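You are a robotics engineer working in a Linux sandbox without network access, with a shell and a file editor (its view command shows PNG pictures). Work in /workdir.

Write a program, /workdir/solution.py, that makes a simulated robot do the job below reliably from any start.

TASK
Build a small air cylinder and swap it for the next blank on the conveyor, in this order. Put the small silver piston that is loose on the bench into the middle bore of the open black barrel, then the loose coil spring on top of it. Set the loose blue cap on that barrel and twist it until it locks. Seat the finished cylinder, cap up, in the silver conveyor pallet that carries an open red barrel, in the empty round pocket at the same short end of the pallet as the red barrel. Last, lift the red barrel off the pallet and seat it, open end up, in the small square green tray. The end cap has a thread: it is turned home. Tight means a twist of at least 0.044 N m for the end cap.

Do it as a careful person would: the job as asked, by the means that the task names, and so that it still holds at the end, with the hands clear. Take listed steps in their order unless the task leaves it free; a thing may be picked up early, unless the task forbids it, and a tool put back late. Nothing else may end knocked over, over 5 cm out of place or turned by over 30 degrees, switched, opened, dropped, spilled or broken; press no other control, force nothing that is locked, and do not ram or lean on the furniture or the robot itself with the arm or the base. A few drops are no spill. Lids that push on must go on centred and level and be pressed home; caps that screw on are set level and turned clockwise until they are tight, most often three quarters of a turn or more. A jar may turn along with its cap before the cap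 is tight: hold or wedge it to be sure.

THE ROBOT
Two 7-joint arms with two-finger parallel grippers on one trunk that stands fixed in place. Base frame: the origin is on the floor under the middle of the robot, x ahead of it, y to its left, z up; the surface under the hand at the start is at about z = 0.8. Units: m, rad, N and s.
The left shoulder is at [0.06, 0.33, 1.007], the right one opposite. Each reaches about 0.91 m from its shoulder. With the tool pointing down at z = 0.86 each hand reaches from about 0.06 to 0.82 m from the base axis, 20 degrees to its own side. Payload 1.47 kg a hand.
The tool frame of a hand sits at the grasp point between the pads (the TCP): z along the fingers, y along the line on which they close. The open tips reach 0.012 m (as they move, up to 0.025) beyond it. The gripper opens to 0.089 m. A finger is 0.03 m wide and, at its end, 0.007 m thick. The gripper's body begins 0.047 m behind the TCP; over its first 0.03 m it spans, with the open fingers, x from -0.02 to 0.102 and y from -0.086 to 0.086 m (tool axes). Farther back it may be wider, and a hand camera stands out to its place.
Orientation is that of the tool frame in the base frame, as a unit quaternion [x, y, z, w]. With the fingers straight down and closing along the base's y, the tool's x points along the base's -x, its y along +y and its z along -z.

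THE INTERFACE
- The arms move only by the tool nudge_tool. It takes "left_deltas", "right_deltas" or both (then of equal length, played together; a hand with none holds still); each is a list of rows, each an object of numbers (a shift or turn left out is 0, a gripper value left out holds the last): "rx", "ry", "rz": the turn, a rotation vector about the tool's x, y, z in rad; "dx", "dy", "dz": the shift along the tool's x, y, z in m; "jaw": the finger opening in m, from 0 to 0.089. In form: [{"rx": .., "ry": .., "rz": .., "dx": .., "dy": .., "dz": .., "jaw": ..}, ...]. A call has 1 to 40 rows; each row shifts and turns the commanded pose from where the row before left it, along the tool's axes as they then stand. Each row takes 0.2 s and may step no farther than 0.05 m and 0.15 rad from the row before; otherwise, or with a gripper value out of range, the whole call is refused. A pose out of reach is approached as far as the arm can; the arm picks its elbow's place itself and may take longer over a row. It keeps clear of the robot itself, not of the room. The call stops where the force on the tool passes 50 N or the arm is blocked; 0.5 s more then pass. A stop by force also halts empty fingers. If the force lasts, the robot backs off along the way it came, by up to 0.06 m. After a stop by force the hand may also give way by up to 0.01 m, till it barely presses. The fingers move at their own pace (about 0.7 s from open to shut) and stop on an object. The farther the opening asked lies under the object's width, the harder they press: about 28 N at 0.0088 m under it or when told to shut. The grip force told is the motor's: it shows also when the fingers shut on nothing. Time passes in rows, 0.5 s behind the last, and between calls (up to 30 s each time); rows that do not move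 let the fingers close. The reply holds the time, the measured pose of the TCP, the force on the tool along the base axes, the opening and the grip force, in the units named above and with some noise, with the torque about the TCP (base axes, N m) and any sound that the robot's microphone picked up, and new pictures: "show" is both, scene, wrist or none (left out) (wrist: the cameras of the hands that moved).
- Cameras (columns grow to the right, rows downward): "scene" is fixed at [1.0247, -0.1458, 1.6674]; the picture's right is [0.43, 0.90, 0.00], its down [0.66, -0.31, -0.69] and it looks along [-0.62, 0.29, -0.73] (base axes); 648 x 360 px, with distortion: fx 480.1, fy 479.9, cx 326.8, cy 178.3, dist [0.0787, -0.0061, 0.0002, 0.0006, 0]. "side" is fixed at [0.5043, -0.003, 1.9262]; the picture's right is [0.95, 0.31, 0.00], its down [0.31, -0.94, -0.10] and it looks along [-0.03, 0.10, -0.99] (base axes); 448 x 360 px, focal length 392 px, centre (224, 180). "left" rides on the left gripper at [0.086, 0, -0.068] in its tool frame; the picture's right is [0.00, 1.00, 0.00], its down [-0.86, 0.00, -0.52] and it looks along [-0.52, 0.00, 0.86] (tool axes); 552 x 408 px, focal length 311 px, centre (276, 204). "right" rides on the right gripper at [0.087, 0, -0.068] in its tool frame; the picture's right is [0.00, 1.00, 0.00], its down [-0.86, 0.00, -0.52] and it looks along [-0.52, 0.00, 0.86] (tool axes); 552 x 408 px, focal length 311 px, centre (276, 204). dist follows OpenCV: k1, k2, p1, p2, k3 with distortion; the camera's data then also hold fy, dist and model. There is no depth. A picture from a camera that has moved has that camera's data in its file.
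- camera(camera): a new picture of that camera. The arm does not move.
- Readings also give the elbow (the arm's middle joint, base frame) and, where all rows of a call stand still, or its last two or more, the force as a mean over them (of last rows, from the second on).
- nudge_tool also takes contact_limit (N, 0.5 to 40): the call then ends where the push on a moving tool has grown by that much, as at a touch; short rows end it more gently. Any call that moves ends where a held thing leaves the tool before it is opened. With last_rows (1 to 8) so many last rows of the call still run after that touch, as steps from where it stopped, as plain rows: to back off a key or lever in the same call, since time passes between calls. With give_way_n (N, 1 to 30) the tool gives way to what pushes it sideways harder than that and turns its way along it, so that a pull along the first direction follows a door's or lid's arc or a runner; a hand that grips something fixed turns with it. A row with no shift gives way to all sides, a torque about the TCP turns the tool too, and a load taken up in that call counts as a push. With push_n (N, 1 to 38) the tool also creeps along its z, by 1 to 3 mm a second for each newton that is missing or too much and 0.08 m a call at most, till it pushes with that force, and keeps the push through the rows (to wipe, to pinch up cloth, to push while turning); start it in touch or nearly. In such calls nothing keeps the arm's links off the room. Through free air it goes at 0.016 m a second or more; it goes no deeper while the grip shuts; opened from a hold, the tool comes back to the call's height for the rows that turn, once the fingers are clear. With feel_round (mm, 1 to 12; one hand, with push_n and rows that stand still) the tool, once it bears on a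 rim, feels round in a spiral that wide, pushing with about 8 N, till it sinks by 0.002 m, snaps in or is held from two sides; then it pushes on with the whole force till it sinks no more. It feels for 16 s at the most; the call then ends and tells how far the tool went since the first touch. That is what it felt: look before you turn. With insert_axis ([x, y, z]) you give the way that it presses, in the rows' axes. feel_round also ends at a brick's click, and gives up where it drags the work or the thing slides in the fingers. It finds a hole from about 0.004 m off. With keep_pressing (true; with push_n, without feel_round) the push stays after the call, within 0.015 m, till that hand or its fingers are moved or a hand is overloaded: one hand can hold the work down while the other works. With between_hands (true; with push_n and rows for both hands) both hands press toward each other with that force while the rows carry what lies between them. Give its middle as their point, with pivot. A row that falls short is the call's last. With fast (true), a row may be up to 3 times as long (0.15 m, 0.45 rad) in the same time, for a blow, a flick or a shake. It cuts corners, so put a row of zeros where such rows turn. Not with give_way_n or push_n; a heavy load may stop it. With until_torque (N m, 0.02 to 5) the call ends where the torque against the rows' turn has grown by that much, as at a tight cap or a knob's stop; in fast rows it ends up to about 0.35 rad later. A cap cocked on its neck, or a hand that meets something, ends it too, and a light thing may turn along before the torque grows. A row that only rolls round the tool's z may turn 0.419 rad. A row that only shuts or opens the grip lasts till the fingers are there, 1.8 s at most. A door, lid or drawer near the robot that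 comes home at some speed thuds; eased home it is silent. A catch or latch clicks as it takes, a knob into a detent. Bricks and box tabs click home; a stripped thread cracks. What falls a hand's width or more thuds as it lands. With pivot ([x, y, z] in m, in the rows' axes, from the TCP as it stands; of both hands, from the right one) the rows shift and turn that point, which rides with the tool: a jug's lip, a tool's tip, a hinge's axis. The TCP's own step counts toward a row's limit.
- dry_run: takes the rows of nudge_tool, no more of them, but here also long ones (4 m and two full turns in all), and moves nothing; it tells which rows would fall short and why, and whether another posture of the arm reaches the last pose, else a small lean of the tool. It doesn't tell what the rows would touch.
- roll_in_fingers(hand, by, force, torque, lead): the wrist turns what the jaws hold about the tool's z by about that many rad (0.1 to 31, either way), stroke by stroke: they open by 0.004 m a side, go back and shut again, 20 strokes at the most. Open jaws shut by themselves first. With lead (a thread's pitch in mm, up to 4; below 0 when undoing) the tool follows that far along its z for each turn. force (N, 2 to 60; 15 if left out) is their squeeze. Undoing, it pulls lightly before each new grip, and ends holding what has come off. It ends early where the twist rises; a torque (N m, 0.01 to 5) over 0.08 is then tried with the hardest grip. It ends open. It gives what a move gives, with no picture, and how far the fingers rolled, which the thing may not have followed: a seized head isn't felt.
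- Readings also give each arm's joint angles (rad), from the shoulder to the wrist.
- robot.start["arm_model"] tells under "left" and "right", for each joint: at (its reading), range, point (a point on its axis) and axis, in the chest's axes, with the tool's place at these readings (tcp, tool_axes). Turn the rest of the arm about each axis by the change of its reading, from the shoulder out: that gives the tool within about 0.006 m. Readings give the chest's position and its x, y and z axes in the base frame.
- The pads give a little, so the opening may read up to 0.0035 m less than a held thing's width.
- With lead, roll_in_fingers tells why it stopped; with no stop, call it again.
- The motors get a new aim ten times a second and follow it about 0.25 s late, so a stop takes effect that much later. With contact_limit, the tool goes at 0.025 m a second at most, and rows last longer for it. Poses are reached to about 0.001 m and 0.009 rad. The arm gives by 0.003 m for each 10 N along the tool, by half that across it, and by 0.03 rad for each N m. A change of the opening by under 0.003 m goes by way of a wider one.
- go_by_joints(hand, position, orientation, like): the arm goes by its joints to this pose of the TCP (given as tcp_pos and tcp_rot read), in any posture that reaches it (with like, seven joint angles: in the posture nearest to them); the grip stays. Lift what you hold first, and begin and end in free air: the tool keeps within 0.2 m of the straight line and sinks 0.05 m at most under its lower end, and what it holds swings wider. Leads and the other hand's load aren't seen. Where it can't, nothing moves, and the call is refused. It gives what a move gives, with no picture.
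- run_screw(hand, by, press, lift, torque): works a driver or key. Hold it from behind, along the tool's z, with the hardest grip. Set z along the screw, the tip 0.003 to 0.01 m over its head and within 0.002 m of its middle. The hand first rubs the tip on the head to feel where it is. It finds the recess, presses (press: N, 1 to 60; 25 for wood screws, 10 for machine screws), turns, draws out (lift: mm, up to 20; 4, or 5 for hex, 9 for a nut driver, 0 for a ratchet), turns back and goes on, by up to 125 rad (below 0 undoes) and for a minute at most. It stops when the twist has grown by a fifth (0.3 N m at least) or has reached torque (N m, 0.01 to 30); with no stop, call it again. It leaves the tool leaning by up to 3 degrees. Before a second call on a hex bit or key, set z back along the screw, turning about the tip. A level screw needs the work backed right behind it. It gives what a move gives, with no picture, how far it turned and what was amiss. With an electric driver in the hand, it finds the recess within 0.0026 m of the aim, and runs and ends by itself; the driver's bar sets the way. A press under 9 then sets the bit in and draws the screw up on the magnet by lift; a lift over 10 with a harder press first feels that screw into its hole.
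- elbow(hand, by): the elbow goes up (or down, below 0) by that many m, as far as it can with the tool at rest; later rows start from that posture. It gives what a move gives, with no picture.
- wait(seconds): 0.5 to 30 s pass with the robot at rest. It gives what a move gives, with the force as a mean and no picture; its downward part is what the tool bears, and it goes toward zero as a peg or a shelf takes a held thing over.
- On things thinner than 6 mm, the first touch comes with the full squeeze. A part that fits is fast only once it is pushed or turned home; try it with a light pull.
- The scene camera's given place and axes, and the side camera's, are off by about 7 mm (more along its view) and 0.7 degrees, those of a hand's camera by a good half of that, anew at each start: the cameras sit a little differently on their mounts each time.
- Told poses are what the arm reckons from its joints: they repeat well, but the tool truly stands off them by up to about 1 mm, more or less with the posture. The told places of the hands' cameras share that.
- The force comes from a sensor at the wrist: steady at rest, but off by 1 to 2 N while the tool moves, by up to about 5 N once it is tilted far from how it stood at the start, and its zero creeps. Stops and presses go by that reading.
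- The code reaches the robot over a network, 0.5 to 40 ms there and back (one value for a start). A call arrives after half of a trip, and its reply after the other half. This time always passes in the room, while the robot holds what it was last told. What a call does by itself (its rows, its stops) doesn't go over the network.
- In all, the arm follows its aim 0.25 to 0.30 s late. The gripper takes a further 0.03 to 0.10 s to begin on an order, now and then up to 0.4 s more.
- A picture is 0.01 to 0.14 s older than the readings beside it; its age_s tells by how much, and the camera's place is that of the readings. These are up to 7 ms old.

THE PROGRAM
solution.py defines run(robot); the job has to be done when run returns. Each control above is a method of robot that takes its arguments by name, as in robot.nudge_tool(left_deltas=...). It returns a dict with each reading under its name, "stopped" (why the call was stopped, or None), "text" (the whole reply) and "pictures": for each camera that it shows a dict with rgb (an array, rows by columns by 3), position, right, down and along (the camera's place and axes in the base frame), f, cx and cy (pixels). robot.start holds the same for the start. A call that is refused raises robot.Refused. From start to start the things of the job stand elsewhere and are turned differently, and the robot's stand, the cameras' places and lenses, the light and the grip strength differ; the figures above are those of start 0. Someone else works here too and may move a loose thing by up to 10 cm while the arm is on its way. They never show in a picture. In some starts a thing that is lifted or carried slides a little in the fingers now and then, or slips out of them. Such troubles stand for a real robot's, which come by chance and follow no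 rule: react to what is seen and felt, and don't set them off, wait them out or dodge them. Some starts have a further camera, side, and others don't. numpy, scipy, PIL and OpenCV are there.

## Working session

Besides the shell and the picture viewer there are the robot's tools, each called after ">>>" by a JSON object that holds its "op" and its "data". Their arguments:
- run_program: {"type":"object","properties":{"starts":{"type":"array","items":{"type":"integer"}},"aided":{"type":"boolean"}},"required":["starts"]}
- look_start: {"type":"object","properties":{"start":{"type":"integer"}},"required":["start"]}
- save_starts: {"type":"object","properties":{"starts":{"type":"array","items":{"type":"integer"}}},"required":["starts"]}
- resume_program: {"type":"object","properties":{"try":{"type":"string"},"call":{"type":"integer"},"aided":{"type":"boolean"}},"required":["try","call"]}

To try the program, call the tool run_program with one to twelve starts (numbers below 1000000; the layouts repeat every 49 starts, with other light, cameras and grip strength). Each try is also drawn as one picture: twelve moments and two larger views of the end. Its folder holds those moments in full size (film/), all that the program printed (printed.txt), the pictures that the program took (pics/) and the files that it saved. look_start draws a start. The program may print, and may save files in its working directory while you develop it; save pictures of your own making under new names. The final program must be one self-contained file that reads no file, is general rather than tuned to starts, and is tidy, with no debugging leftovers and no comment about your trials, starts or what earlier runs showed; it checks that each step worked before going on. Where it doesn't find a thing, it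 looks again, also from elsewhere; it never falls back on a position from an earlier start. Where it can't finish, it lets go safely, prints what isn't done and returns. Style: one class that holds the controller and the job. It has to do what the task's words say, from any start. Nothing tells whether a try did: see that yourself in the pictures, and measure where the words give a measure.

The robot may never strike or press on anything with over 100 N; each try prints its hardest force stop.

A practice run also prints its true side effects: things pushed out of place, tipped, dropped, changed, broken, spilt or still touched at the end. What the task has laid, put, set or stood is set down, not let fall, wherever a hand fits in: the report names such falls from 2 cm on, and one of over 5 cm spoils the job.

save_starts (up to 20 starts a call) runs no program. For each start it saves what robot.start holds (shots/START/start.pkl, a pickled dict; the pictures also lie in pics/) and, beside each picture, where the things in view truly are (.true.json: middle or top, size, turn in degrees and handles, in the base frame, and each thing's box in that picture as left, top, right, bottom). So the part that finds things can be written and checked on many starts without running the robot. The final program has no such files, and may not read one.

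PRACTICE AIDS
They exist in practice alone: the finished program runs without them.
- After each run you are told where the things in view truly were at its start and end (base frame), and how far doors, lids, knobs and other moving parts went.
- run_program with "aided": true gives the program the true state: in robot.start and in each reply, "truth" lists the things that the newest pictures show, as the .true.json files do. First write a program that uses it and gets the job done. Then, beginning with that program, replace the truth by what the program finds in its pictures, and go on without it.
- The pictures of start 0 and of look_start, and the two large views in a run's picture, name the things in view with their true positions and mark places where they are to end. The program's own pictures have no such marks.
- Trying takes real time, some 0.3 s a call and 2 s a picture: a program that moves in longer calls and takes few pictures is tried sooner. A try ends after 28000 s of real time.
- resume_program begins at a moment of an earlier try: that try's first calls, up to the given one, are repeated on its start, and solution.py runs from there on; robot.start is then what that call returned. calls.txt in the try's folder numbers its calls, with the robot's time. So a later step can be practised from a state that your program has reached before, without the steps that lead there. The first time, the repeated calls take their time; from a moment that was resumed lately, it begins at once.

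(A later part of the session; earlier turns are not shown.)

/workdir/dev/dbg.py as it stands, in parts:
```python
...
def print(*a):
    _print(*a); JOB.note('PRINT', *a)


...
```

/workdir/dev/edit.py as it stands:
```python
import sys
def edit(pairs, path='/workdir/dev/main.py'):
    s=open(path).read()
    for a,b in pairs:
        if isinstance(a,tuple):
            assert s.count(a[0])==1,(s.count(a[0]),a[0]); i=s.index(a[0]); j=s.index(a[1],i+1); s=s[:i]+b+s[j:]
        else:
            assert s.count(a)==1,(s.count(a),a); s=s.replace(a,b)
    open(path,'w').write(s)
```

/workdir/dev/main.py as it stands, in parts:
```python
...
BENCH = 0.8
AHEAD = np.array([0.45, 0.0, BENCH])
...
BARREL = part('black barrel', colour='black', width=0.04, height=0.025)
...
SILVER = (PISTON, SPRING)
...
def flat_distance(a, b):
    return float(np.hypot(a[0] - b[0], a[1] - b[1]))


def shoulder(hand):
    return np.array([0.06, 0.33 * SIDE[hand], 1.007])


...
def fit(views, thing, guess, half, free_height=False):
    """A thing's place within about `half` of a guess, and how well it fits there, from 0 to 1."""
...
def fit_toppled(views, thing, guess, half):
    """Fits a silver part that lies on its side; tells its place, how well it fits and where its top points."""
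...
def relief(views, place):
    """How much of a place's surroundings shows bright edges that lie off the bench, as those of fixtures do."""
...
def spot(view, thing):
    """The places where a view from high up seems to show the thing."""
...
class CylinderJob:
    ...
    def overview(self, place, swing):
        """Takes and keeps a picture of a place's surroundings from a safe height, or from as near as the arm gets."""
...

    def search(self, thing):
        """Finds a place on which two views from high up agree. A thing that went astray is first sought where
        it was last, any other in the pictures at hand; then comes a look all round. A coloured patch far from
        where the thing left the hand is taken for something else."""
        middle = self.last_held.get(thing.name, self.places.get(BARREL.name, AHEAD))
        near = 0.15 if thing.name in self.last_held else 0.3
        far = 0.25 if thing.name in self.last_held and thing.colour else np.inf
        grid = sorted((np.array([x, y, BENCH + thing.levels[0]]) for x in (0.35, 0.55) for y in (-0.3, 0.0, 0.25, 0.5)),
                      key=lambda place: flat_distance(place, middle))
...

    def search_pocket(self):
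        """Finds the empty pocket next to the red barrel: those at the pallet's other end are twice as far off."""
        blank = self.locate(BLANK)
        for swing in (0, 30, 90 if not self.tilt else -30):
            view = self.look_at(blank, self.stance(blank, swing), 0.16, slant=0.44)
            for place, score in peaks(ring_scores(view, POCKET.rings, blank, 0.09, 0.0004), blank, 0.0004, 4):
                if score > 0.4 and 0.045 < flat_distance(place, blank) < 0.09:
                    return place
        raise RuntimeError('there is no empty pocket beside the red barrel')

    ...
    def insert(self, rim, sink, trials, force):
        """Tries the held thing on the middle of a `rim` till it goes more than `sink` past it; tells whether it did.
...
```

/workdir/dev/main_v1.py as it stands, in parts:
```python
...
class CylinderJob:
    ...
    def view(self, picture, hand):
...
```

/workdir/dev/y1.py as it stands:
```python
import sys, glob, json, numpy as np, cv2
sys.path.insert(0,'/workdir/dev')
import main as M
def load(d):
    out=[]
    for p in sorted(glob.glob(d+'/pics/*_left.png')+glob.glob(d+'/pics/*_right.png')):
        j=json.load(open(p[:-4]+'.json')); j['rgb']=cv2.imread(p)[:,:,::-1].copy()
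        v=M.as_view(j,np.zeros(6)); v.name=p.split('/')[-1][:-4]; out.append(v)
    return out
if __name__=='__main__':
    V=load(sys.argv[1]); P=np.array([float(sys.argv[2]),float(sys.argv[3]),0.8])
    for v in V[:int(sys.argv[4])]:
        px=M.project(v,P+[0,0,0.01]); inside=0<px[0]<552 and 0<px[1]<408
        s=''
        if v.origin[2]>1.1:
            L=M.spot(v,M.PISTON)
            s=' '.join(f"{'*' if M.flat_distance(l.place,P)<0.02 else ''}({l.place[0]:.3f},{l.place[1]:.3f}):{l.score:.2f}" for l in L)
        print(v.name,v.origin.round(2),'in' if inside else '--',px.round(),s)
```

>>> {"op": "run_program", "data": {"starts": [101,107,111], "aided": true}}

```text
start 101: the program ran to its end; ended at 474 s after 323 calls; force stops 0; side effects: none; picture: runs/047_start101/film.png
truly, at the start (base frame, m): small piston middle [0.535, -0.057, 0.811], turned -7.0 degrees; barrel black top [0.425, 0.002, 0.802], turned -27.0 degrees; coil spring middle [0.373, 0.028, 0.808], turned -106.0 degrees; narrow-bore barrel middle [0.425, 0.002, 0.812], turned 10.0 degrees; pallet 07 front left pocket top [0.761, 0.274, 0.965], turned -90.0 degrees; wide-bore barrel middle [0.761, 0.208, 0.977], turned -80.0 degrees; green sample tray top [0.631, -0.143, 0.804], turned -57.0 degrees
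truly, at the end (base frame, m): small piston middle [0.761, 0.274, 0.978], turned 19.0 degrees; barrel black top [0.76, 0.274, 0.967], turned 3.0 degrees; narrow-bore barrel middle [0.76, 0.274, 0.977], turned 40.0 degrees; pallet 07 front left pocket top [0.761, 0.274, 0.965], turned -90.0 degrees; wide-bore barrel middle [0.631, -0.143, 0.816], turned -110.0 degrees; green sample tray top [0.631, -0.143, 0.804], turned -57.0 degrees
truly, parts that move: cap feed button slides from 0 (shut) to 3 (open) mm: -0 at the start, -0 to -0 on the way, -0 at the end; spring feed button slides from 0 (shut) to 3 (open) mm: -0 at the start, -0 to -0 on the way, -0 at the end; left data plug front screw turns from 0 (shut) to 720 (open) degrees: 0 at the start, 0 to 0 on the way, 0 at the end; breaker box door turns from 0 (shut) to 100 (open) degrees: 0 at the start, 0 to 0 on the way, 0 at the end; circuit breaker turns from 0 (shut) to 50 (open) degrees: 50 at the start, 50 to 50 on the way, 50 at the end; belt start button slides from 0 (shut) to 3 (open) mm: -0 at the start, -0 to -0 on the way, -0 at the end; left data plug back screw turns from 0 (shut) to 720 (open) degrees: 0 at the start, 0 to 0 on the way, 0 at the end; main switch turns from 0 (shut) to 90 (open) degrees: 90 at the start, 90 to 90 on the way, 90 at the end
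Trouble: that is the spring, not the piston.
Trouble: the fingers missed the cap.
The job is done.

start 107: the program ran to its end; ended at 466 s after 283 calls; force stops 0; side effects: none; picture: runs/047_start107/film.png
truly, at the start (base frame, m): small piston middle [0.319, -0.275, 0.811], turned 99.0 degrees; barrel black top [0.32, 0.017, 0.802], turned -125.0 degrees; coil spring middle [0.468, -0.252, 0.808], turned 9.0 degrees; narrow-bore barrel middle [0.32, 0.017, 0.812], turned -88.0 degrees; pallet 07 front left pocket top [0.711, 0.274, 0.965], turned -90.0 degrees; wide-bore barrel middle [0.711, 0.208, 0.977], turned -80.0 degrees; green sample tray top [0.566, -0.061, 0.804], turned -53.0 degrees
truly, at the end (base frame, m): barrel black top [0.711, 0.274, 0.967], turned -86.0 degrees; narrow-bore barrel middle [0.711, 0.274, 0.977], turned -49.0 degrees; pallet 07 front left pocket top [0.71, 0.274, 0.965], turned -90.0 degrees; wide-bore barrel middle [0.565, -0.062, 0.816], turned -107.0 degrees; green sample tray top [0.566, -0.061, 0.804], turned -53.0 degrees
truly, parts that move: breaker box door turns from 0 (shut) to 100 (open) degrees: 0 at the start, 0 to 0 on the way, 0 at the end; circuit breaker turns from 0 (shut) to 50 (open) degrees: 50 at the start, 50 to 50 on the way, 50 at the end; belt start button slides from 0 (shut) to 3 (open) mm: -0 at the start, -0 to -0 on the way, -0 at the end; belt stop button slides from 0 (shut) to 3 (open) mm: -0 at the start, -0 to -0 on the way, -0 at the end; left data plug front screw turns from 0 (shut) to 720 (open) degrees: 0 at the start, 0 to 0 on the way, 0 at the end; left data plug back screw turns from 0 (shut) to 720 (open) degrees: 0 at the start, 0 to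 0 on the way, 0 at the end; main switch turns from 0 (shut) to 90 (open) degrees: 90 at the start, 90 to 90 on the way, 90 at the end; cap feed button slides from 0 (shut) to 3 (open) mm: -0 at the start, -0 to -0 on the way, -0 at the end
The job is done.

start 111: the program ran to its end; ended at 443 s after 291 calls; force stops 0; side effects: none; picture: runs/047_start111/film.png
truly, at the start (base frame, m): small piston middle [0.462, -0.031, 0.811], turned -114.0 degrees; barrel black top [0.483, -0.13, 0.802], turned -153.0 degrees; coil spring middle [0.32, 0.003, 0.808], turned 6.0 degrees; narrow-bore barrel middle [0.483, -0.13, 0.812], turned -116.0 degrees; pallet 07 front left pocket top [0.761, 0.274, 0.965], turned -90.0 degrees; wide-bore barrel middle [0.761, 0.208, 0.977], turned -80.0 degrees; green sample tray top [0.567, -0.234, 0.804], turned 48.0 degrees; end cap middle [0.428, -0.2, 0.804], turned -90.0 degrees
truly, at the end (base frame, m): barrel black top [0.76, 0.274, 0.967], turned -117.0 degrees; narrow-bore barrel middle [0.76, 0.274, 0.977], turned -80.0 degrees; pallet 07 front left pocket top [0.761, 0.274, 0.965], turned -90.0 degrees; wide-bore barrel middle [0.567, -0.235, 0.816], turned -118.0 degrees; green sample tray top [0.567, -0.234, 0.804], turned 48.0 degrees
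truly, parts that move: left data plug front screw turns from 0 (shut) to 720 (open) degrees: 0 at the start, 0 to 0 on the way, 0 at the end; breaker box door turns from 0 (shut) to 100 (open) degrees: 0 at the start, 0 to 0 on the way, 0 at the end; belt start button slides from 0 (shut) to 3 (open) mm: -0 at the start, -0 to -0 on the way, -0 at the end; right data plug front screw turns from 0 (shut) to 720 (open) degrees: 0 at the start, 0 to 0 on the way, 0 at the end; main switch turns from 0 (shut) to 90 (open) degrees: 90 at the start, 90 to 90 on the way, 90 at the end; belt stop button slides from 0 (shut) to 3 (open) mm: -0 at the start, -0 to -0 on the way, -0 at the end; circuit breaker turns from 0 (shut) to 50 (open) degrees: 50 at the start, 50 to 50 on the way, 50 at the end; right data plug back screw turns from 0 (shut) to 720 (open) degrees: 0 at the start, 0 to 0 on the way, 0 at the end
The job is done.
```

```bash
cd /workdir; awk '/STEP/{n++} n==3||n==4' runs/047_start101/say.txt | cut -c1-190; for s in 107 111; do grep -E "twist" runs/047_start$s/say.txt; done; echo; grep -l "not tight" runs/03[3-9]*/say.txt runs/04*/say.txt | while read f; do echo $f; grep -E "twist|not tight" $f | cut -c1-100; done
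```

```text
 213.3 STEP call 160 left
 213.3    overview of [ 0.4866 -0.1082  0.8   ] 60
 218.0 look 31 overview<search<use_hand_for call 164
 218.0    found cap [ 0.4807 -0.1116  0.8   ] off [ 0.7 -0.6] tilt 0
 221.2 look 32 examine<locate<bring call 167
 221.2    located black barrel [0.4253 0.0004 0.8   ] [('black barrel', 0.96)] off [ 0.3 -0.6] tilt 0
 224.9 look 33 way_is_free<bring<set_cap call 171
 224.9    way True 0.1257
 228.5 look 34 examine<locate<pick call 175
 228.5    located cap [ 0.4809 -0.1113  0.8   ] [('cap', 1.0)] off [ 0.9 -0.3] tilt 0
 237.5 PICKED cap call 181 left [0.4816, -0.1112, 0.8342] F [-0.5, 0.4, -0.3] jaw 0.04 26.5 
 242.9    centred in 1 [0.  0.1]
 244.5    PECK cap True z 24.9 drift [ 0.  -0.2] F [-0.2, 0.3, 0.4] call 187
 248.5       NOW end cap [0.425, 0.0, 0.829] tilt 0 was [0.48, -0.111, 0.804]
 248.5 look 35 examine<cap_is_on<set_cap call 191
 248.5    face True 0.9416 0.2086
 248.5    located cylinder [ 0.4274 -0.0001  0.8   ] [('cylinder', 0.9)] off [ 2.4 -1.1] tilt 0
 275.2    top 3.6081
 284.4 PRINT Trouble: the fingers missed the cap.
 286.5       NOW end cap [0.424, 0.003, 0.825] tilt 0 was [0.425, 0.0, 0.829]
 286.5 look 36 examine<cap_is_on<set_cap call 213
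 286.5    face True 0.9367 0.2813
 286.5    located cylinder [0.4246 0.0025 0.8   ] [('cylinder', 1.0)] off [ 0.6 -0.5] tilt 0
 314.6    top 0.7081
 314.6 STEP call 227 left
 316.7 look 37 examine<locate<tighten call 230
 316.7    face True 0.9372 0.2823
 316.7    located cylinder [ 0.4249 -0.0004  0.8   ] [('cylinder', 1.0)] off [ 0.9 -0.4] tilt 0
 323.9    top 0.7081
 331.5    twist 47.1939 [ 0.4276 -0.0032  0.8539] [-0.01, -0.07, 0.0]
 333.9    twist 4.1668 [ 0.4294 -0.0062  0.854 ] [-0.01, -0.03, 0.0]
 275.8    twist 48.439 [0.3215 0.0218 0.854 ] [-0.07, -0.05, 0.01]
 278.0    twist 1.711 [0.3238 0.0243 0.8541] [-0.08, 0.0, 0.01]
 260.4    twist 47.8867 [ 0.4855 -0.1297  0.8542] [-0.11, 0.1, -0.02]
 262.8    twist 3.8628 [ 0.4883 -0.1282  0.8542] [-0.07, 0.1, -0.01]

runs/035_start37/say.txt
 324.7    twist 5.693 [0.368  0.064  0.8549] [0.03, 0.16, 0.0]
 330.5    twist inf [0.3709 0.0668 0.8542] [-0.15, 0.31, 0.01]
 331.6 PRINT Trouble: the cap is not tight yet.
 346.9    twist 39.4387 [0.372  0.0697 0.8542] [0.03, 0.21, 0.0]
 349.0    twist 1.1283 [0.3744 0.0719 0.8541] [0.04, 0.19, 0.0]
```

```bash
cd /workdir; for s in 107 109 111; do echo $s; python - <<EOF
L=[l.split() for l in open('runs/046_start$s/calls.txt')]
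T=[float(l[1]) for l in L]
out=[]
for i in range(1,len(L)):
    out.append(f"{L[i][0]}:{T[i]-T[i-1]:.1f}"+('c' if 'camera' in L[i][3] else ''))
print(' '.join(out[-125:-45]))
EOF
done
```

```text
107
197:2.6 198:0.0c 199:1.6 200:0.1c 201:2.8 202:3.9 203:0.8 204:0.8 205:1.2 206:3.8 207:0.7 208:1.4 209:3.2 210:1.2 211:1.2 212:0.0c 213:1.0 214:1.5 215:1.2 216:3.9 217:1.6 218:0.8 219:1.6 220:0.0c 221:1.7 222:0.0c 223:2.8 224:1.7 225:1.2 226:0.1c 227:1.5 228:4.2 229:1.5 230:1.0 231:1.6 232:3.6 233:1.2 234:2.0 235:0.0c 236:2.4 237:1.2 238:1.2 239:2.1 240:0.1c 241:1.0 242:1.1 243:3.7 244:0.0c 245:1.0 246:1.1 247:1.2 248:1.2 249:1.2 250:3.7 251:0.0c 252:1.2 253:1.1 254:3.9 255:0.0c 256:0.9 257:1.2 258:1.2 259:3.5 260:0.1c 261:0.9 262:1.2 263:1.2 264:3.7 265:0.0c 266:0.9 267:1.2 268:3.5 269:0.1c 270:0.9 271:1.2 272:1.2 273:5.2 274:0.0c 275:1.7 276:1.2
109
156:1.6 157:1.5 158:1.2 159:0.7 160:1.1 161:2.6 162:0.9 163:1.4 164:0.0c 165:1.5 166:1.1 167:2.9 168:6.9 169:2.8 170:1.2 171:0.7 172:3.1 173:1.2 174:0.0c 175:1.5 176:1.1 177:2.7 178:2.1 179:2.1 180:1.1 181:2.9 182:3.3 183:1.1 184:4.0 185:0.0c 186:2.8 187:1.4 188:0.0c 189:1.6 190:0.0c 191:2.5 192:0.1c 193:2.5 194:0.1c 195:1.5 196:0.0c 197:3.0 198:3.9 199:0.7 200:0.7 201:1.2 202:3.9 203:0.7 204:1.4 205:3.3 206:1.9 207:0.0c 208:0.9 209:1.5 210:1.1 211:3.8 212:0.8 213:0.7 214:1.6 215:0.0c 216:1.6 217:0.0c 218:2.8 219:1.8 220:0.0c 221:1.5 222:4.1 223:1.7 224:1.0 225:1.5 226:3.1 227:1.1 228:0.1c 229:2.1 230:1.1 231:1.2 232:3.6 233:0.0c 234:1.7 235:1.1
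111
183:2.7 184:10.6 185:2.0 186:1.2 187:0.7 188:3.5 189:0.0c 190:1.5 191:1.1 192:2.9 193:2.1 194:2.1 195:1.1 196:2.8 197:3.1 198:1.1 199:3.8 200:1.1 201:0.0c 202:3.6 203:2.1 204:1.2 205:0.0c 206:1.5 207:0.0c 208:2.6 209:1.1 210:0.0c 211:2.6 212:1.1 213:0.0c 214:1.6 215:0.0c 216:2.9 217:3.9 218:0.7 219:0.8 220:1.1 221:4.1 222:0.7 223:2.1 224:2.3 225:1.9 226:1.2 227:0.0c 228:0.9 229:1.4 230:1.1 231:4.1 232:0.7 233:0.7 234:1.6 235:0.0c 236:1.6 237:0.0c 238:2.6 239:1.7 240:1.1 241:0.0c 242:1.5 243:4.1 244:1.6 245:0.9 246:1.5 247:3.5 248:1.9 249:1.1 250:0.1c 251:2.2 252:1.1 253:3.5 254:0.0c 255:1.7 256:1.3 257:0.7 258:1.4 259:0.0c 260:1.2 261:1.1 262:3.8
```

```bash
cd /workdir; cat > dev/y4.py <<'EOF'
import pickle,sys,numpy as np
sys.path.insert(0,'/workdir/dev'); import main as M
R=pickle.load(open('/workdir/dev/rank.pkl','rb'))
def is_open(p,T): return p[0]>0.2 and min(M.flat_distance(p,M.shoulder(h)) for h in M.SIDE)<0.68 and M.flat_distance(p,T['narrow-bore barrel'])>0.015
def evaluate(key,verbose=False):
    out=[]
    for r in R:
        T=r['T']; leads=[l for v in r['leads'] for l in v if is_open(l[0],T)]
        order=sorted(leads,key=lambda l:-key(l,leads,T['narrow-bore barrel']))
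        false=[]; got={}
        for p,s in order:
            n=next((n for n in('small piston','coil spring') if M.flat_distance(p,T[n])<0.02),None)
            if n: got.setdefault(n,len(false))
            elif all(M.flat_distance(p,q)>0.015 for q in false): false.append(p)
        out.append((got.get('small piston',99),got.get('coil spring',99),r['d'].split('/')[-1]))
    a=np.array([o[:2] for o in out]).ravel()
    s=f"false first: 0:{np.sum(a==0)} 1:{np.sum(a==1)} 2:{np.sum(a==2)} 3-5:{np.sum((a>2)&(a<6))} >5:{np.sum((a>5)&(a<99))} none:{np.sum(a==99)}"
    if verbose: print([o for o in out if max(o[:2])>0])
    return s
if __name__=='__main__':
    print('piston-barrel',np.percentile([M.flat_distance(r['T']['small piston'],r['T']['narrow-bore barrel']) for r in R],[0,25,50,75,90,100]).round(2),np.percentile([M.flat_distance(r['T']['coil spring'],r['T']['narrow-bore barrel']) for r in R],[0,25,50,75,90,100]).round(2))
    for near in (0.3,0.4,0.6):
        w=lambda l,b:1/(1+(M.flat_distance(l[0],b)/near)**2)
        print(near,'old',evaluate(lambda l,L,b:l[1]*w(l,b),near==0.3))
        for rad in (0.008,0.012,0.018):
            for pw in (1,2):
                print(near,rad,pw,evaluate(lambda l,L,b:sum(o[1]**pw for o in L if M.flat_distance(o[0],l[0])<rad)**(1/pw)*w(l,b),near==0.3 and rad==0.012 and pw==1))
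EOF
python dev/y4.py
```

```text
piston-barrel [0.07 0.14 0.17 0.23 0.29 0.36] [0.05 0.11 0.16 0.24 0.3  0.38]
[(3, 1, '025_start10'), (0, 5, '026_start17'), (1, 0, '030_start42'), (1, 0, '032_start23'), (1, 0, '032_start30'), (1, 0, '035_start37'), (0, 2, '034_start40'), (0, 3, '034_start41'), (0, 1, '035_start50'), (1, 2, '042_start58'), (1, 1, '036_start59'), (0, 1, '036_start61'), (1, 0, '037_start67'), (3, 0, '043_start72'), (1, 0, '044_start79'), (0, 1, '045_start90')]
0.3 old false first: 0:133 1:13 2:2 3-5:4 >5:0 none:0
0.3 0.008 1 false first: 0:149 1:2 2:0 3-5:1 >5:0 none:0
0.3 0.008 2 false first: 0:143 1:6 2:0 3-5:3 >5:0 none:0
[(1, 0, '035_start37')]
0.3 0.012 1 false first: 0:151 1:1 2:0 3-5:0 >5:0 none:0
0.3 0.012 2 false first: 0:146 1:5 2:0 3-5:1 >5:0 none:0
0.3 0.018 1 false first: 0:151 1:1 2:0 3-5:0 >5:0 none:0
0.3 0.018 2 false first: 0:146 1:5 2:0 3-5:1 >5:0 none:0
0.4 old false first: 0:135 1:13 2:2 3-5:2 >5:0 none:0
0.4 0.008 1 false first: 0:148 1:4 2:0 3-5:0 >5:0 none:0
0.4 0.008 2 false first: 0:144 1:7 2:1 3-5:0 >5:0 none:0
0.4 0.012 1 false first: 0:151 1:1 2:0 3-5:0 >5:0 none:0
0.4 0.012 2 false first: 0:149 1:2 2:1 3-5:0 >5:0 none:0
0.4 0.018 1 false first: 0:151 1:1 2:0 3-5:0 >5:0 none:0
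0.4 0.018 2 false first: 0:149 1:2 2:1 3-5:0 >5:0 none:0
0.6 old false first: 0:140 1:10 2:1 3-5:1 >5:0 none:0
0.6 0.008 1 false first: 0:150 1:2 2:0 3-5:0 >5:0 none:0
0.6 0.008 2 false first: 0:147 1:5 2:0 3-5:0 >5:0 none:0
0.6 0.012 1 false first: 0:152 1:0 2:0 3-5:0 >5:0 none:0
0.6 0.012 2 false first: 0:150 1:2 2:0 3-5:0 >5:0 none:0
0.6 0.018 1 false first: 0:152 1:0 2:0 3-5:0 >5:0 none:0
0.6 0.018 2 false first: 0:150 1:2 2:0 3-5:0 >5:0 none:0
```

```bash
cd /workdir; grep -h -B1 -A1 "stand up \(piston\|spring\)" runs/0[34]*/say.txt | grep -E "located|stand up" | awk '{$1="";print}' | sed 's/located/ /' | cut -c1-150 | paste - - | awk '{print}' | sed -E 's/\[ ?0\.[0-9]+ +-?0\.[0-9]+ +0\.8[0-9 ]*\]//; s/  +/ /g' | cut -c1-200 | tail -40; cat > dev/y5.py <<'EOF'
import sys,numpy as np
sys.path.insert(0,'/workdir/dev'); import main as M
from y1 import load
V={int(v.name[:3]):v for v in load('/workdir/runs/046_start108') if v.name[:3]!='000'}
for far,near in (((111,117),(121,124,126)),((168,172),(176,179,181))):
    views=[V[i] for i in near]; v=views[2]
    # aim point: where the ray at slant .25 meets the bench
    ahead=np.cross(v.axes[:,0],M.UP); ahead*=np.sign(ahead@v.axes[:,2]) if abs(ahead@v.axes[:,2])>0 else 1
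    place=v.origin*M.LEVEL+ahead*(v.origin[2]-0.8)*np.tan(0.25)+[0,0,0.8]
    print(place.round(3),'relief',M.relief([V[i] for i in far],place),[(k.name,round(float(M.fit(views,k,place,0.012)[1]),2)) for k in M.SILVER],M.fit_toppled(views,M.PISTON,place,0.012)[:2])
EOF
python dev/y5.py
```

```text
 stand up spring 15.0 off [ 1.2 -0.7] tilt 90 yaw -76.0	 stand up piston [ 0.4467 -0.2002 0.8 ] 95.0 off [-0.3 0.8] tilt 102 yaw -170.0
 stand up piston 180.0 off [-0.6 -0.5] tilt 103 yaw -94.0	 piston None [('relief', 0.02), ('piston', 0.12), ('spring', 0.11), ('lying', 0.45)]
 stand up piston 175.0 off [-1.3 -0.6] tilt 103 yaw -94.0	 piston None [('relief', 0.018), ('piston', 0.12), ('spring', 0.14), ('lying', 0.4)]
 stand up piston 110.0 off [45.4 59.2] tilt 103 yaw -94.0	 piston None [('relief', 0.034), ('piston', 0.22), ('spring', 0.31), ('lying', 0.44)]
 stand up spring 170.0 off [-1.1 -0.5] tilt 90 yaw -96.0	 stand up spring [ 0.289 -0.0393 0.8 ] 35.0 off [ 1. -0.3] tilt 90 yaw 124.0
 stand up piston 145.0 off [-2.1 -0.6] tilt 102 yaw -126.0	 piston None [('relief', 0.0), ('piston', 0.12), ('spring', 0.14), ('lying', 0.43)]
 stand up piston 145.0 off [-2.1 -0.5] tilt 102 yaw -126.0	 piston None [('relief', 0.0), ('piston', 0.1), ('spring', 0.14), ('lying', 0.49)]
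 stand up piston 145.0 off [-2.2 -0.4] tilt 102 yaw -126.0	 stand up spring [0.2948 0.0203 0.8 ] 0.0 off [-1.2 -0.7] tilt 90 yaw 89.0
 stand up spring 40.0 off [-1.2 -1.7] tilt 90 yaw -50.0	 stand up piston [ 0.342 -0.3559 0.8 ] 85.0 off [3. 0.1] tilt 102 yaw 125.0
 piston None [('relief', 0.0), ('piston', 0.1), ('spring', 0.1), ('lying', 0.38)]	 stand up piston 80.0 off [0.4 0.5] tilt 102 yaw 125.0
 stand up spring 125.0 off [-1.1 0.9] tilt 90 yaw -143.0	 spring None [('relief', 0.0), ('piston', 0.1), ('spring', 0.14), ('lying', 0.27)]
 stand up spring 130.0 off [-0.8 1.3] tilt 90 yaw -143.0	 spring None [('relief', 0.002), ('piston', 0.11), ('spring', 0.12), ('lying', 0.25)]
 stand up spring 135.0 off [ 0.2 -1.1] tilt 90 yaw -143.0	 stand up piston [ 0.4465 -0.1981 0.8 ] 100.0 off [-0.5 -0.1] tilt 102 yaw -167.0
 stand up piston 160.0 off [-1.2 -0. ] tilt 102 yaw -108.0	 stand up piston [ 0.4601 -0.1978 0.8 ] -50.0 off [0.1 0.2] tilt 102 yaw 42.0
 stand up spring 170.0 off [-0.3 -0.1] tilt 90 yaw -96.0	 stand up spring [ 0.2896 -0.0377 0.8 ] 45.0 off [1.6 0.3] tilt 90 yaw 124.0
 stand up piston 145.0 off [-1.9 -0.6] tilt 102 yaw -129.0	 stand up piston [0.4459 0.0175 0.8 ] -155.0 off [-1.1 -0.5] tilt 103 yaw -77.0
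 stand up piston -30.0 off [-0.8 0. ] tilt 103 yaw 52.0	 stand up spring [ 0.3473 -0.0383 0.8 ] 165.0 off [-2.7 -0.3] tilt 90 yaw 74.0
 stand up spring 30.0 off [-0.9 0.1] tilt 90 yaw 116.0	 stand up piston [ 0.3914 -0.2535 0.8 ] 90.0 off [-0.6 0.5] tilt 102 yaw -20.0
 stand up piston 150.0 off [-0.7 0.7] tilt 102 yaw -115.0	 stand up piston [ 0.4048 -0.2506 0.8 ] -55.0 off [-0.2 0.4] tilt 102 yaw 38.0
 stand up spring 165.0 off [-1.6 0. ] tilt 90 yaw -103.0	 stand up spring [ 0.348 -0.0574 0.8 ] 145.0 off [ 4. -3.4] tilt 90 yaw 55.0
 stand up spring 145.0 off [-0.5 0.1] tilt 90 yaw -127.0	 stand up spring [ 0.3431 -0.0388 0.8 ] 85.0 off [-0.9 1.2] tilt 90 yaw -6.0
 stand up spring 155.0 off [10.1 -4.3] tilt 90 yaw -120.0	 stand up spring [ 0.355 -0.0512 0.8 ] 30.0 off [-0. -1.2] tilt 90 yaw 116.0
 stand up spring 150.0 off [-0.2 -0.2] tilt 90 yaw 69.0	 stand up spring [ 0.3189 -0.0282 0.8 ] 155.0 off [-1.1 0.8] tilt 90 yaw -116.0
[0.528 0.134 0.8  ] relief 0.0032303545995837606 [('piston', 0.11), ('spring', 0.14)] (array([0.53486876, 0.131924  , 0.8       ]), np.float32(0.2830179))
[0.591 0.012 0.8  ] relief 0.023835446374050665 [('piston', 0.16), ('spring', 0.13)] (array([0.60235138, 0.01668852, 0.8       ]), np.float32(0.41491792))
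```

```bash
cd /workdir; python - <<'EOF'
s=open('dev/main.py').read()
old=s[s.index("    def search(self, thing):"):s.index("    def search_pocket(self):")]
new='''    def best_lead(self, thing, leads, middle):
        """The most promising lead round a place. Much looks like a silver part from one side, so for these all
        views that agree count. A coloured patch far from where the thing left the hand is something else."""
        handled = thing.name in self.last_held
        near, far = (0.15, 0.25 if thing.colour else np.inf) if handled else (0.3, np.inf)
        leads = [lead for lead in leads if self.is_open(lead) and flat_distance(lead.place, middle) < far]

        def promise(lead):
            backing = sum(other.score for other in leads if flat_distance(other.place, lead.place) < 0.015)
            return (lead.score + backing * (thing in SILVER)) / (1 + (flat_distance(lead.place, middle) / near) ** 2)
        return max(leads, key=promise, default=None)

    def search(self, thing):
        """Finds a place on which two views from high up agree. It begins with the pictures at hand and, for a
        thing that went astray, with a look at where it was last; then comes a look all round."""
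        middle = self.last_held.get(thing.name, self.places.get(BARREL.name, AHEAD))
        grid = sorted((np.array([x, y, BENCH + thing.levels[0]]) for x in (0.35, 0.55) for y in (-0.3, 0.0, 0.25, 0.5)),
                      key=lambda place: flat_distance(place, middle))
        lookouts = [(place, swing) for swing in (60, 150) for place in grid]
        views = [] if thing.name in self.last_held else self.overviews[:2] + self.overviews[2:][-4:]
        if thing.name in self.last_seen:
            astray = np.r_[self.last_seen[thing.name][:2], BENCH]
            views.append(self.overview(astray, 60))
            lookouts.insert(0, (astray, 150))
        leads = [lead for view in views for lead in spot(view, thing)]
        for lookout in lookouts:
            for _ in range(3):
                lead = self.best_lead(thing, leads, middle)
                if not lead:
                    break
                fresh = spot(self.overview(lead.place, 210 - lead.view.swing), thing)
                for other in sorted(fresh, key=lambda item: -item.score):
                    if np.linalg.norm(other.place - lead.place) < (0.06 if lead.place[2] > BENCH else 0.018):
                        return other.place
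                self.strikes.append((lead.place, self.reading['time_s']))
                leads += fresh
            leads += spot(self.overview(*lookout), thing)
        self.strikes = []
        raise RuntimeError(f'the {thing.name} is nowhere to be seen')

'''
open('dev/main.py','w').write(s.replace(old,new))
EOF
awk 'length>120' dev/main.py; python -m py_compile dev/main.py
cat >> dev/y4.py <<'EOF'
    w=lambda l,b:1/(1+(M.flat_distance(l[0],b)/0.3)**2)
    print('final',evaluate(lambda l,L,b:(l[1]+sum(o[1] for o in L if M.flat_distance(o[0],l[0])<0.015))*w(l,b),True))
    w=lambda l,b:1/(1+(M.flat_distance(l[0],b)/0.4)**2)
    print('final .4',evaluate(lambda l,L,b:(l[1]+sum(o[1] for o in L if M.flat_distance(o[0],l[0])<0.015))*w(l,b),True))
    print('final .4, own 0.1',evaluate(lambda l,L,b:(0.1*l[1]+sum(o[1] for o in L if M.flat_distance(o[0],l[0])<0.015))*w(l,b),True))
EOF
python dev/y4.py | tail -6
```

```text
[(1, 0, '035_start37'), (2, 0, '043_start72')]
final false first: 0:150 1:1 2:1 3-5:0 >5:0 none:0
[(1, 0, '035_start37'), (1, 0, '043_start72')]
final .4 false first: 0:150 1:2 2:0 3-5:0 >5:0 none:0
[(1, 0, '035_start37')]
final .4, own 0.1 false first: 0:151 1:1 2:0 3-5:0 >5:0 none:0
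```

```bash
cd /workdir; for d in runs/02[5-9]* runs/03* runs/04*; do if grep -q "slipped out" $d/printed.txt 2>/dev/null; then echo "$(basename $d) $(grep -c 'class Exp\|class E[0-9x]' $d/solution.py) $(grep -o 'the [a-z ]* slipped' $d/printed.txt | sort | uniq -c | tr -s ' ' | tr '\n' ';') $(tail -1 $d/printed.txt | cut -c1-40)"; fi; done; ls runs | cut -c1-3 | uniq -c | tail -24 | tr -s ' ' | tr '\n' ';'; for n in 025 026 027 028 029 030 031 032 033 034 035 036 037 038 039 040 041 042 043 044 045 046; do d=$(ls -d runs/${n}_* | head -1); echo -n "$n:$(grep -c '^class ' $d/solution.py) "; done
```

```text
025_start4 0  1 the piston slipped; The job is done.
026_start11 0  1 the spring slipped; Not done: putting the spring on the pist
028_start0 1  1 the piston slipped; Trouble: the hand was stopped on its way
029_start0 1  1 the piston slipped; Trouble: the spring had toppled.
030_start21 0  1 the cap slipped; Not done: seating the red barrel in the 
032_start20 0  1 the cap slipped; The job is done.
034_start31 0  1 the spring slipped; The job is done.
034_start39 0  1 the red barrel slipped; Not done: seating the red barrel in the 
035_start46 0  1 the piston slipped; The job is done.
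036_start57 0  1 the spring slipped; The job is done.
038_start79 0  1 the red barrel slipped; Not done: seating the red barrel in the 
043_start72 1  1 the spring slipped; Trouble: the spring had toppled.
045_start89 1  1 the cap slipped; 1 the cylinder slipped; 1 the red barrel slipped; Not done: seating the red barrel in the 
045_start90 1  1 the cap slipped; 1 the cylinder slipped; 1 the red barrel slipped; The job is done.
045_start91 1  1 the cap slipped; 1 the cylinder slipped; 1 the red barrel slipped; Not done: seating the red barrel in the 
045_start92 1  1 the cap slipped; Not done: setting the cap on the barrel;
045_start93 1  1 the cap slipped; 1 the cylinder slipped; 1 the red barrel slipped; Not done: seating the red barrel in the 
045_start94 1  1 the cap slipped; 1 the cylinder slipped; Not done: seating the cylinder in the pa
045_start95 1  1 the cap slipped; 1 the cylinder slipped; Not done: seating the cylinder in the pa
045_start99 1  1 the cap slipped; 1 the cylinder slipped; 1 the red barrel slipped; Not done: seating the red barrel in the 
046_start105 0  1 the spring slipped; The job is done.
 1 024; 4 025; 4 026; 1 027; 1 028; 1 029; 6 030; 3 031; 10 032; 1 033; 10 034; 10 035; 12 036; 12 037; 12 038; 3 039; 4 040; 6 041; 3 042; 3 043; 12 044; 8 045; 12 046; 3 047;025:2 026:2 027:3 028:3 029:3 030:2 031:2 032:2 033:2 034:2 035:2 036:2 037:2 038:1 039:3 040:3 041:3 042:3 043:3 044:2 045:3 046:1 
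```

```bash
cd /workdir; grep -n -B7 -A6 "red barrel slipped" runs/034_start39/say.txt | cut -c1-260; echo; for s in 89 90 91 93 99; do grep -B2 -A1 "red barrel slipped" runs/045_start$s/say.txt | cut -c1-200; grep "NOW wide" runs/045_start$s/say.txt | tail -1; done; cat dev/e16.py
```

```text
121- 354.9 look 48 examine<locate<pick call 228
122- 361.7    top 1.3812
123- 362.4    located red barrel [0.7612 0.2081 0.9653] [('red barrel', 0.95), ('red barrel', 0.95)] off [0.2 0.1] tilt 0
124- 362.4    roomiest -30 [0.31, 0.24, 0.38]
125- 371.7 PICKED red barrel call 237 left [0.7579, 0.2099, 1.0223] F [0.3, -0.1, -0.3] jaw 0.0395 26.9 
126- 375.7 STOP call 239 left [0.5926, -0.1605, 1.0674] F [0.4, -0.4, -0.4] jaw 0.0291 0.1 stopped in row 10 (left hand): the held thing left the tool; the commanded pose is now the measured one
127- 375.7     ['heard: thud, thud']
128: 375.7 PRINT Trouble: the red barrel slipped out of the fingers.
129- 375.7    overview of [ 0.5926 -0.1605  0.8   ] 60
130- 386.5       NOW relay module [0.655, -0.097, 0.821] tilt 0 was [0.65, -0.087, 0.821]
131- 386.5 look 49 overview<search<use_hand_for call 244
132- 386.5    overview of [ 0.5926 -0.1605  0.8   ] 150
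133- 390.2 look 50 overview<search<use_hand_for call 246
134- 390.2    overview of [ 0.6706 -0.515   0.8   ] 60

 529.6 msg call 336 left [0.5635, 0.0877, 1.0736] F [0.8, 0.1, 0.2] jaw 0.0448 0.0 
 529.6     ['heard: thud, thud, thud']
 531.2 PRINT Trouble: the red barrel slipped out of the fingers.
 531.2    overview of [0.5635 0.0877 0.8   ] 60
 588.4 msg call 379 left [0.5306, -0.1711, 1.0726] F [0.0, 0.1, -0.2] jaw 0.0448 0.1 
 588.4     ['heard: thud']
 590.0 PRINT Trouble: the red barrel slipped out of the fingers.
 590.0    overview of [ 0.5306 -0.1712  0.8   ] 60
 651.3       NOW wide-bore barrel [0.516, -0.191, 0.816] tilt 0 was [0.517, -0.191, 0.822]
 504.2 msg call 337 left [0.5468, 0.1223, 1.0726] F [-0.2, 0.4, 0.2] jaw 0.0449 0.1 
 504.2     ['heard: thud, thud, thud']
 505.7 PRINT Trouble: the red barrel slipped out of the fingers.
 505.7    overview of [0.5467 0.1223 0.8   ] 60
 589.4 msg call 394 left [0.6032, 0.0142, 1.0732] F [-0.2, -0.2, 0.5] jaw 0.0199 0.0 
 589.4     ['heard: thud']
 589.4 PRINT Trouble: the red barrel slipped out of the fingers.
 589.4    overview of [0.6032 0.0142 0.8   ] 60
 518.2 msg call 334 left [0.5947, 0.0227, 1.073] F [-0.5, 0.5, 0.1] jaw 0.02 0.1 
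 518.2     ['heard: thud, thud']
 518.2 PRINT Trouble: the red barrel slipped out of the fingers.
 518.2    overview of [0.5947 0.0227 0.8   ] 60

ATTEMPTS = 8


class Exp(Dbg):
    dropped = []

    def sweep(self, place, axes=None, jaw=None, **options):
        start = self.goal[self.hand][0]
        thing = self.held and self.held.thing
        if thing in (CAP, CYLINDER, BLANK) and thing not in self.dropped and flat_distance(start, place) > 0.04:
            self.dropped.append(thing)
            rng = np.random.RandomState(int(abs(self.reading['left_tcp_pos'][0]) * 1e4) + len(self.dropped))
            share = rng.uniform(*{'cap': (0.2, 0.9), 'cylinder': (0.0, 0.45), 'red barrel': (0.65, 1.0)}[thing.name])
            super().sweep(start + share * (place - start))
            self.note('DROP', thing.name, self.pose()[0])
            self.nudge([{'jaw': 0.0445, 'dx': 0.004, 'ry': 0.05}, {'dx': 0.004, 'ry': 0.05}, {'ry': -0.05}, {'ry': -0.05}])
            self.set_jaw(0.02)
        super().sweep(place, axes, jaw, **options)


def run(robot):
    global JOB
    JOB = Exp(robot)
    try:
        JOB.run()
    except Exception:
        import traceback; JOB.note(traceback.format_exc())
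    finally:
        JOB.save()
```

```bash
cd /workdir; for d in 025_start4 026_start11 030_start21 032_start20 034_start31 035_start46 036_start57; do echo "== $d"; grep -B4 "slipped out" runs/$d/say.txt | grep -v look | cut -c1-230; done
```

```text
== 025_start4
  68.8    located piston [ 0.2587 -0.1993  0.8   ] [('piston', 0.3), ('spring', 0.19)] off [-0.3  1.7] tilt 0
  68.8    roomiest 120 [0.2, 0.22, 0.19, 0.13, 0.11, 0.15]
  78.9 PICKED piston call 54 right [0.2591, -0.1994, 0.8501] F [-0.3, -0.2, 0.0] jaw 0.0079 27.7 
  80.8 PRINT Trouble: the piston slipped out of the fingers.
== 026_start11
  99.6    located spring [ 0.427  -0.3493  0.8   ] [('piston', 0.28), ('spring', 0.43)] off [ 0.  -1.3] tilt 0
 106.5 PICKED spring call 76 right [0.4273, -0.3495, 0.8454] F [0.0, 0.4, -0.1] jaw 0.0151 21.7 
 108.2 PRINT Trouble: the spring slipped out of the fingers.
== 030_start21
 226.1    located cylinder [0.4167 0.2728 0.8   ] [('cylinder', 0.96)] off [1.7 0.8] tilt 0
 254.0    top 4.1364
 262.7 STOP call 184 left [0.4151, 0.2701, 0.8577] F [0.0, 0.3, 3.1] jaw 0.0289 0.1 stopped in row 4 (left hand): the force on the tool passed its limit at 50 N (the readings are from after the stop); the commanded
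 262.7 PRINT Trouble: the cap slipped out of the fingers.
== 032_start20
 271.4    located cylinder [ 0.4659 -0.1822  0.8   ] [('cylinder', 0.99)] off [ 1.9 -1.2] tilt 0
 298.5    top 4.1364
 308.6 STOP call 209 right [0.4645, -0.1808, 0.8598] F [0.5, 0.2, -0.3] jaw 0.0289 0.0 stopped in row 5 (right hand): the held thing left the tool; the commanded pose is now the measured one
 308.6 PRINT Trouble: the cap slipped out of the fingers.
== 034_start31
 156.8    located spring [ 0.4881 -0.1583  0.8   ] [('relief', 0.0), ('spring', 0.46)] off [ 0.1 -0.3] tilt 0
 165.4 PICKED spring call 111 right [0.4883, -0.1587, 0.8418] F [0.3, -0.2, -0.2] jaw 0.0152 25.5 
 168.3 PRINT Trouble: the spring slipped out of the fingers.
== 035_start46
 125.4    located piston [ 0.3126 -0.2519  0.8   ] [('relief', 0.006), ('piston', 0.36), ('spring', 0.25)] off [-1.4 -0.9] tilt 0
 125.4    roomiest 90 [0.11, 0.11, 0.04, 0.02, 0.02, 0.07]
 135.5 PICKED piston call 93 right [0.3134, -0.2523, 0.8411] F [-0.4, -0.2, -0.4] jaw 0.0079 26.7 
 137.7 PRINT Trouble: the piston slipped out of the fingers.
== 036_start57
 152.3    located spring [ 0.3687 -0.0754  0.8   ] [('relief', 0.002), ('spring', 0.44)] off [-0.3 -0.4] tilt 0
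 159.8 PICKED spring call 118 right [0.3683, -0.0757, 0.8422] F [0.0, 0.2, -0.2] jaw 0.0152 28.3 
 160.7 PRINT Trouble: the spring slipped out of the fingers.
```

```bash
cd /workdir; cp dev/main.py dev/main_v12.py; cp dev/main.py solution.py
```

```text
(no output)
```

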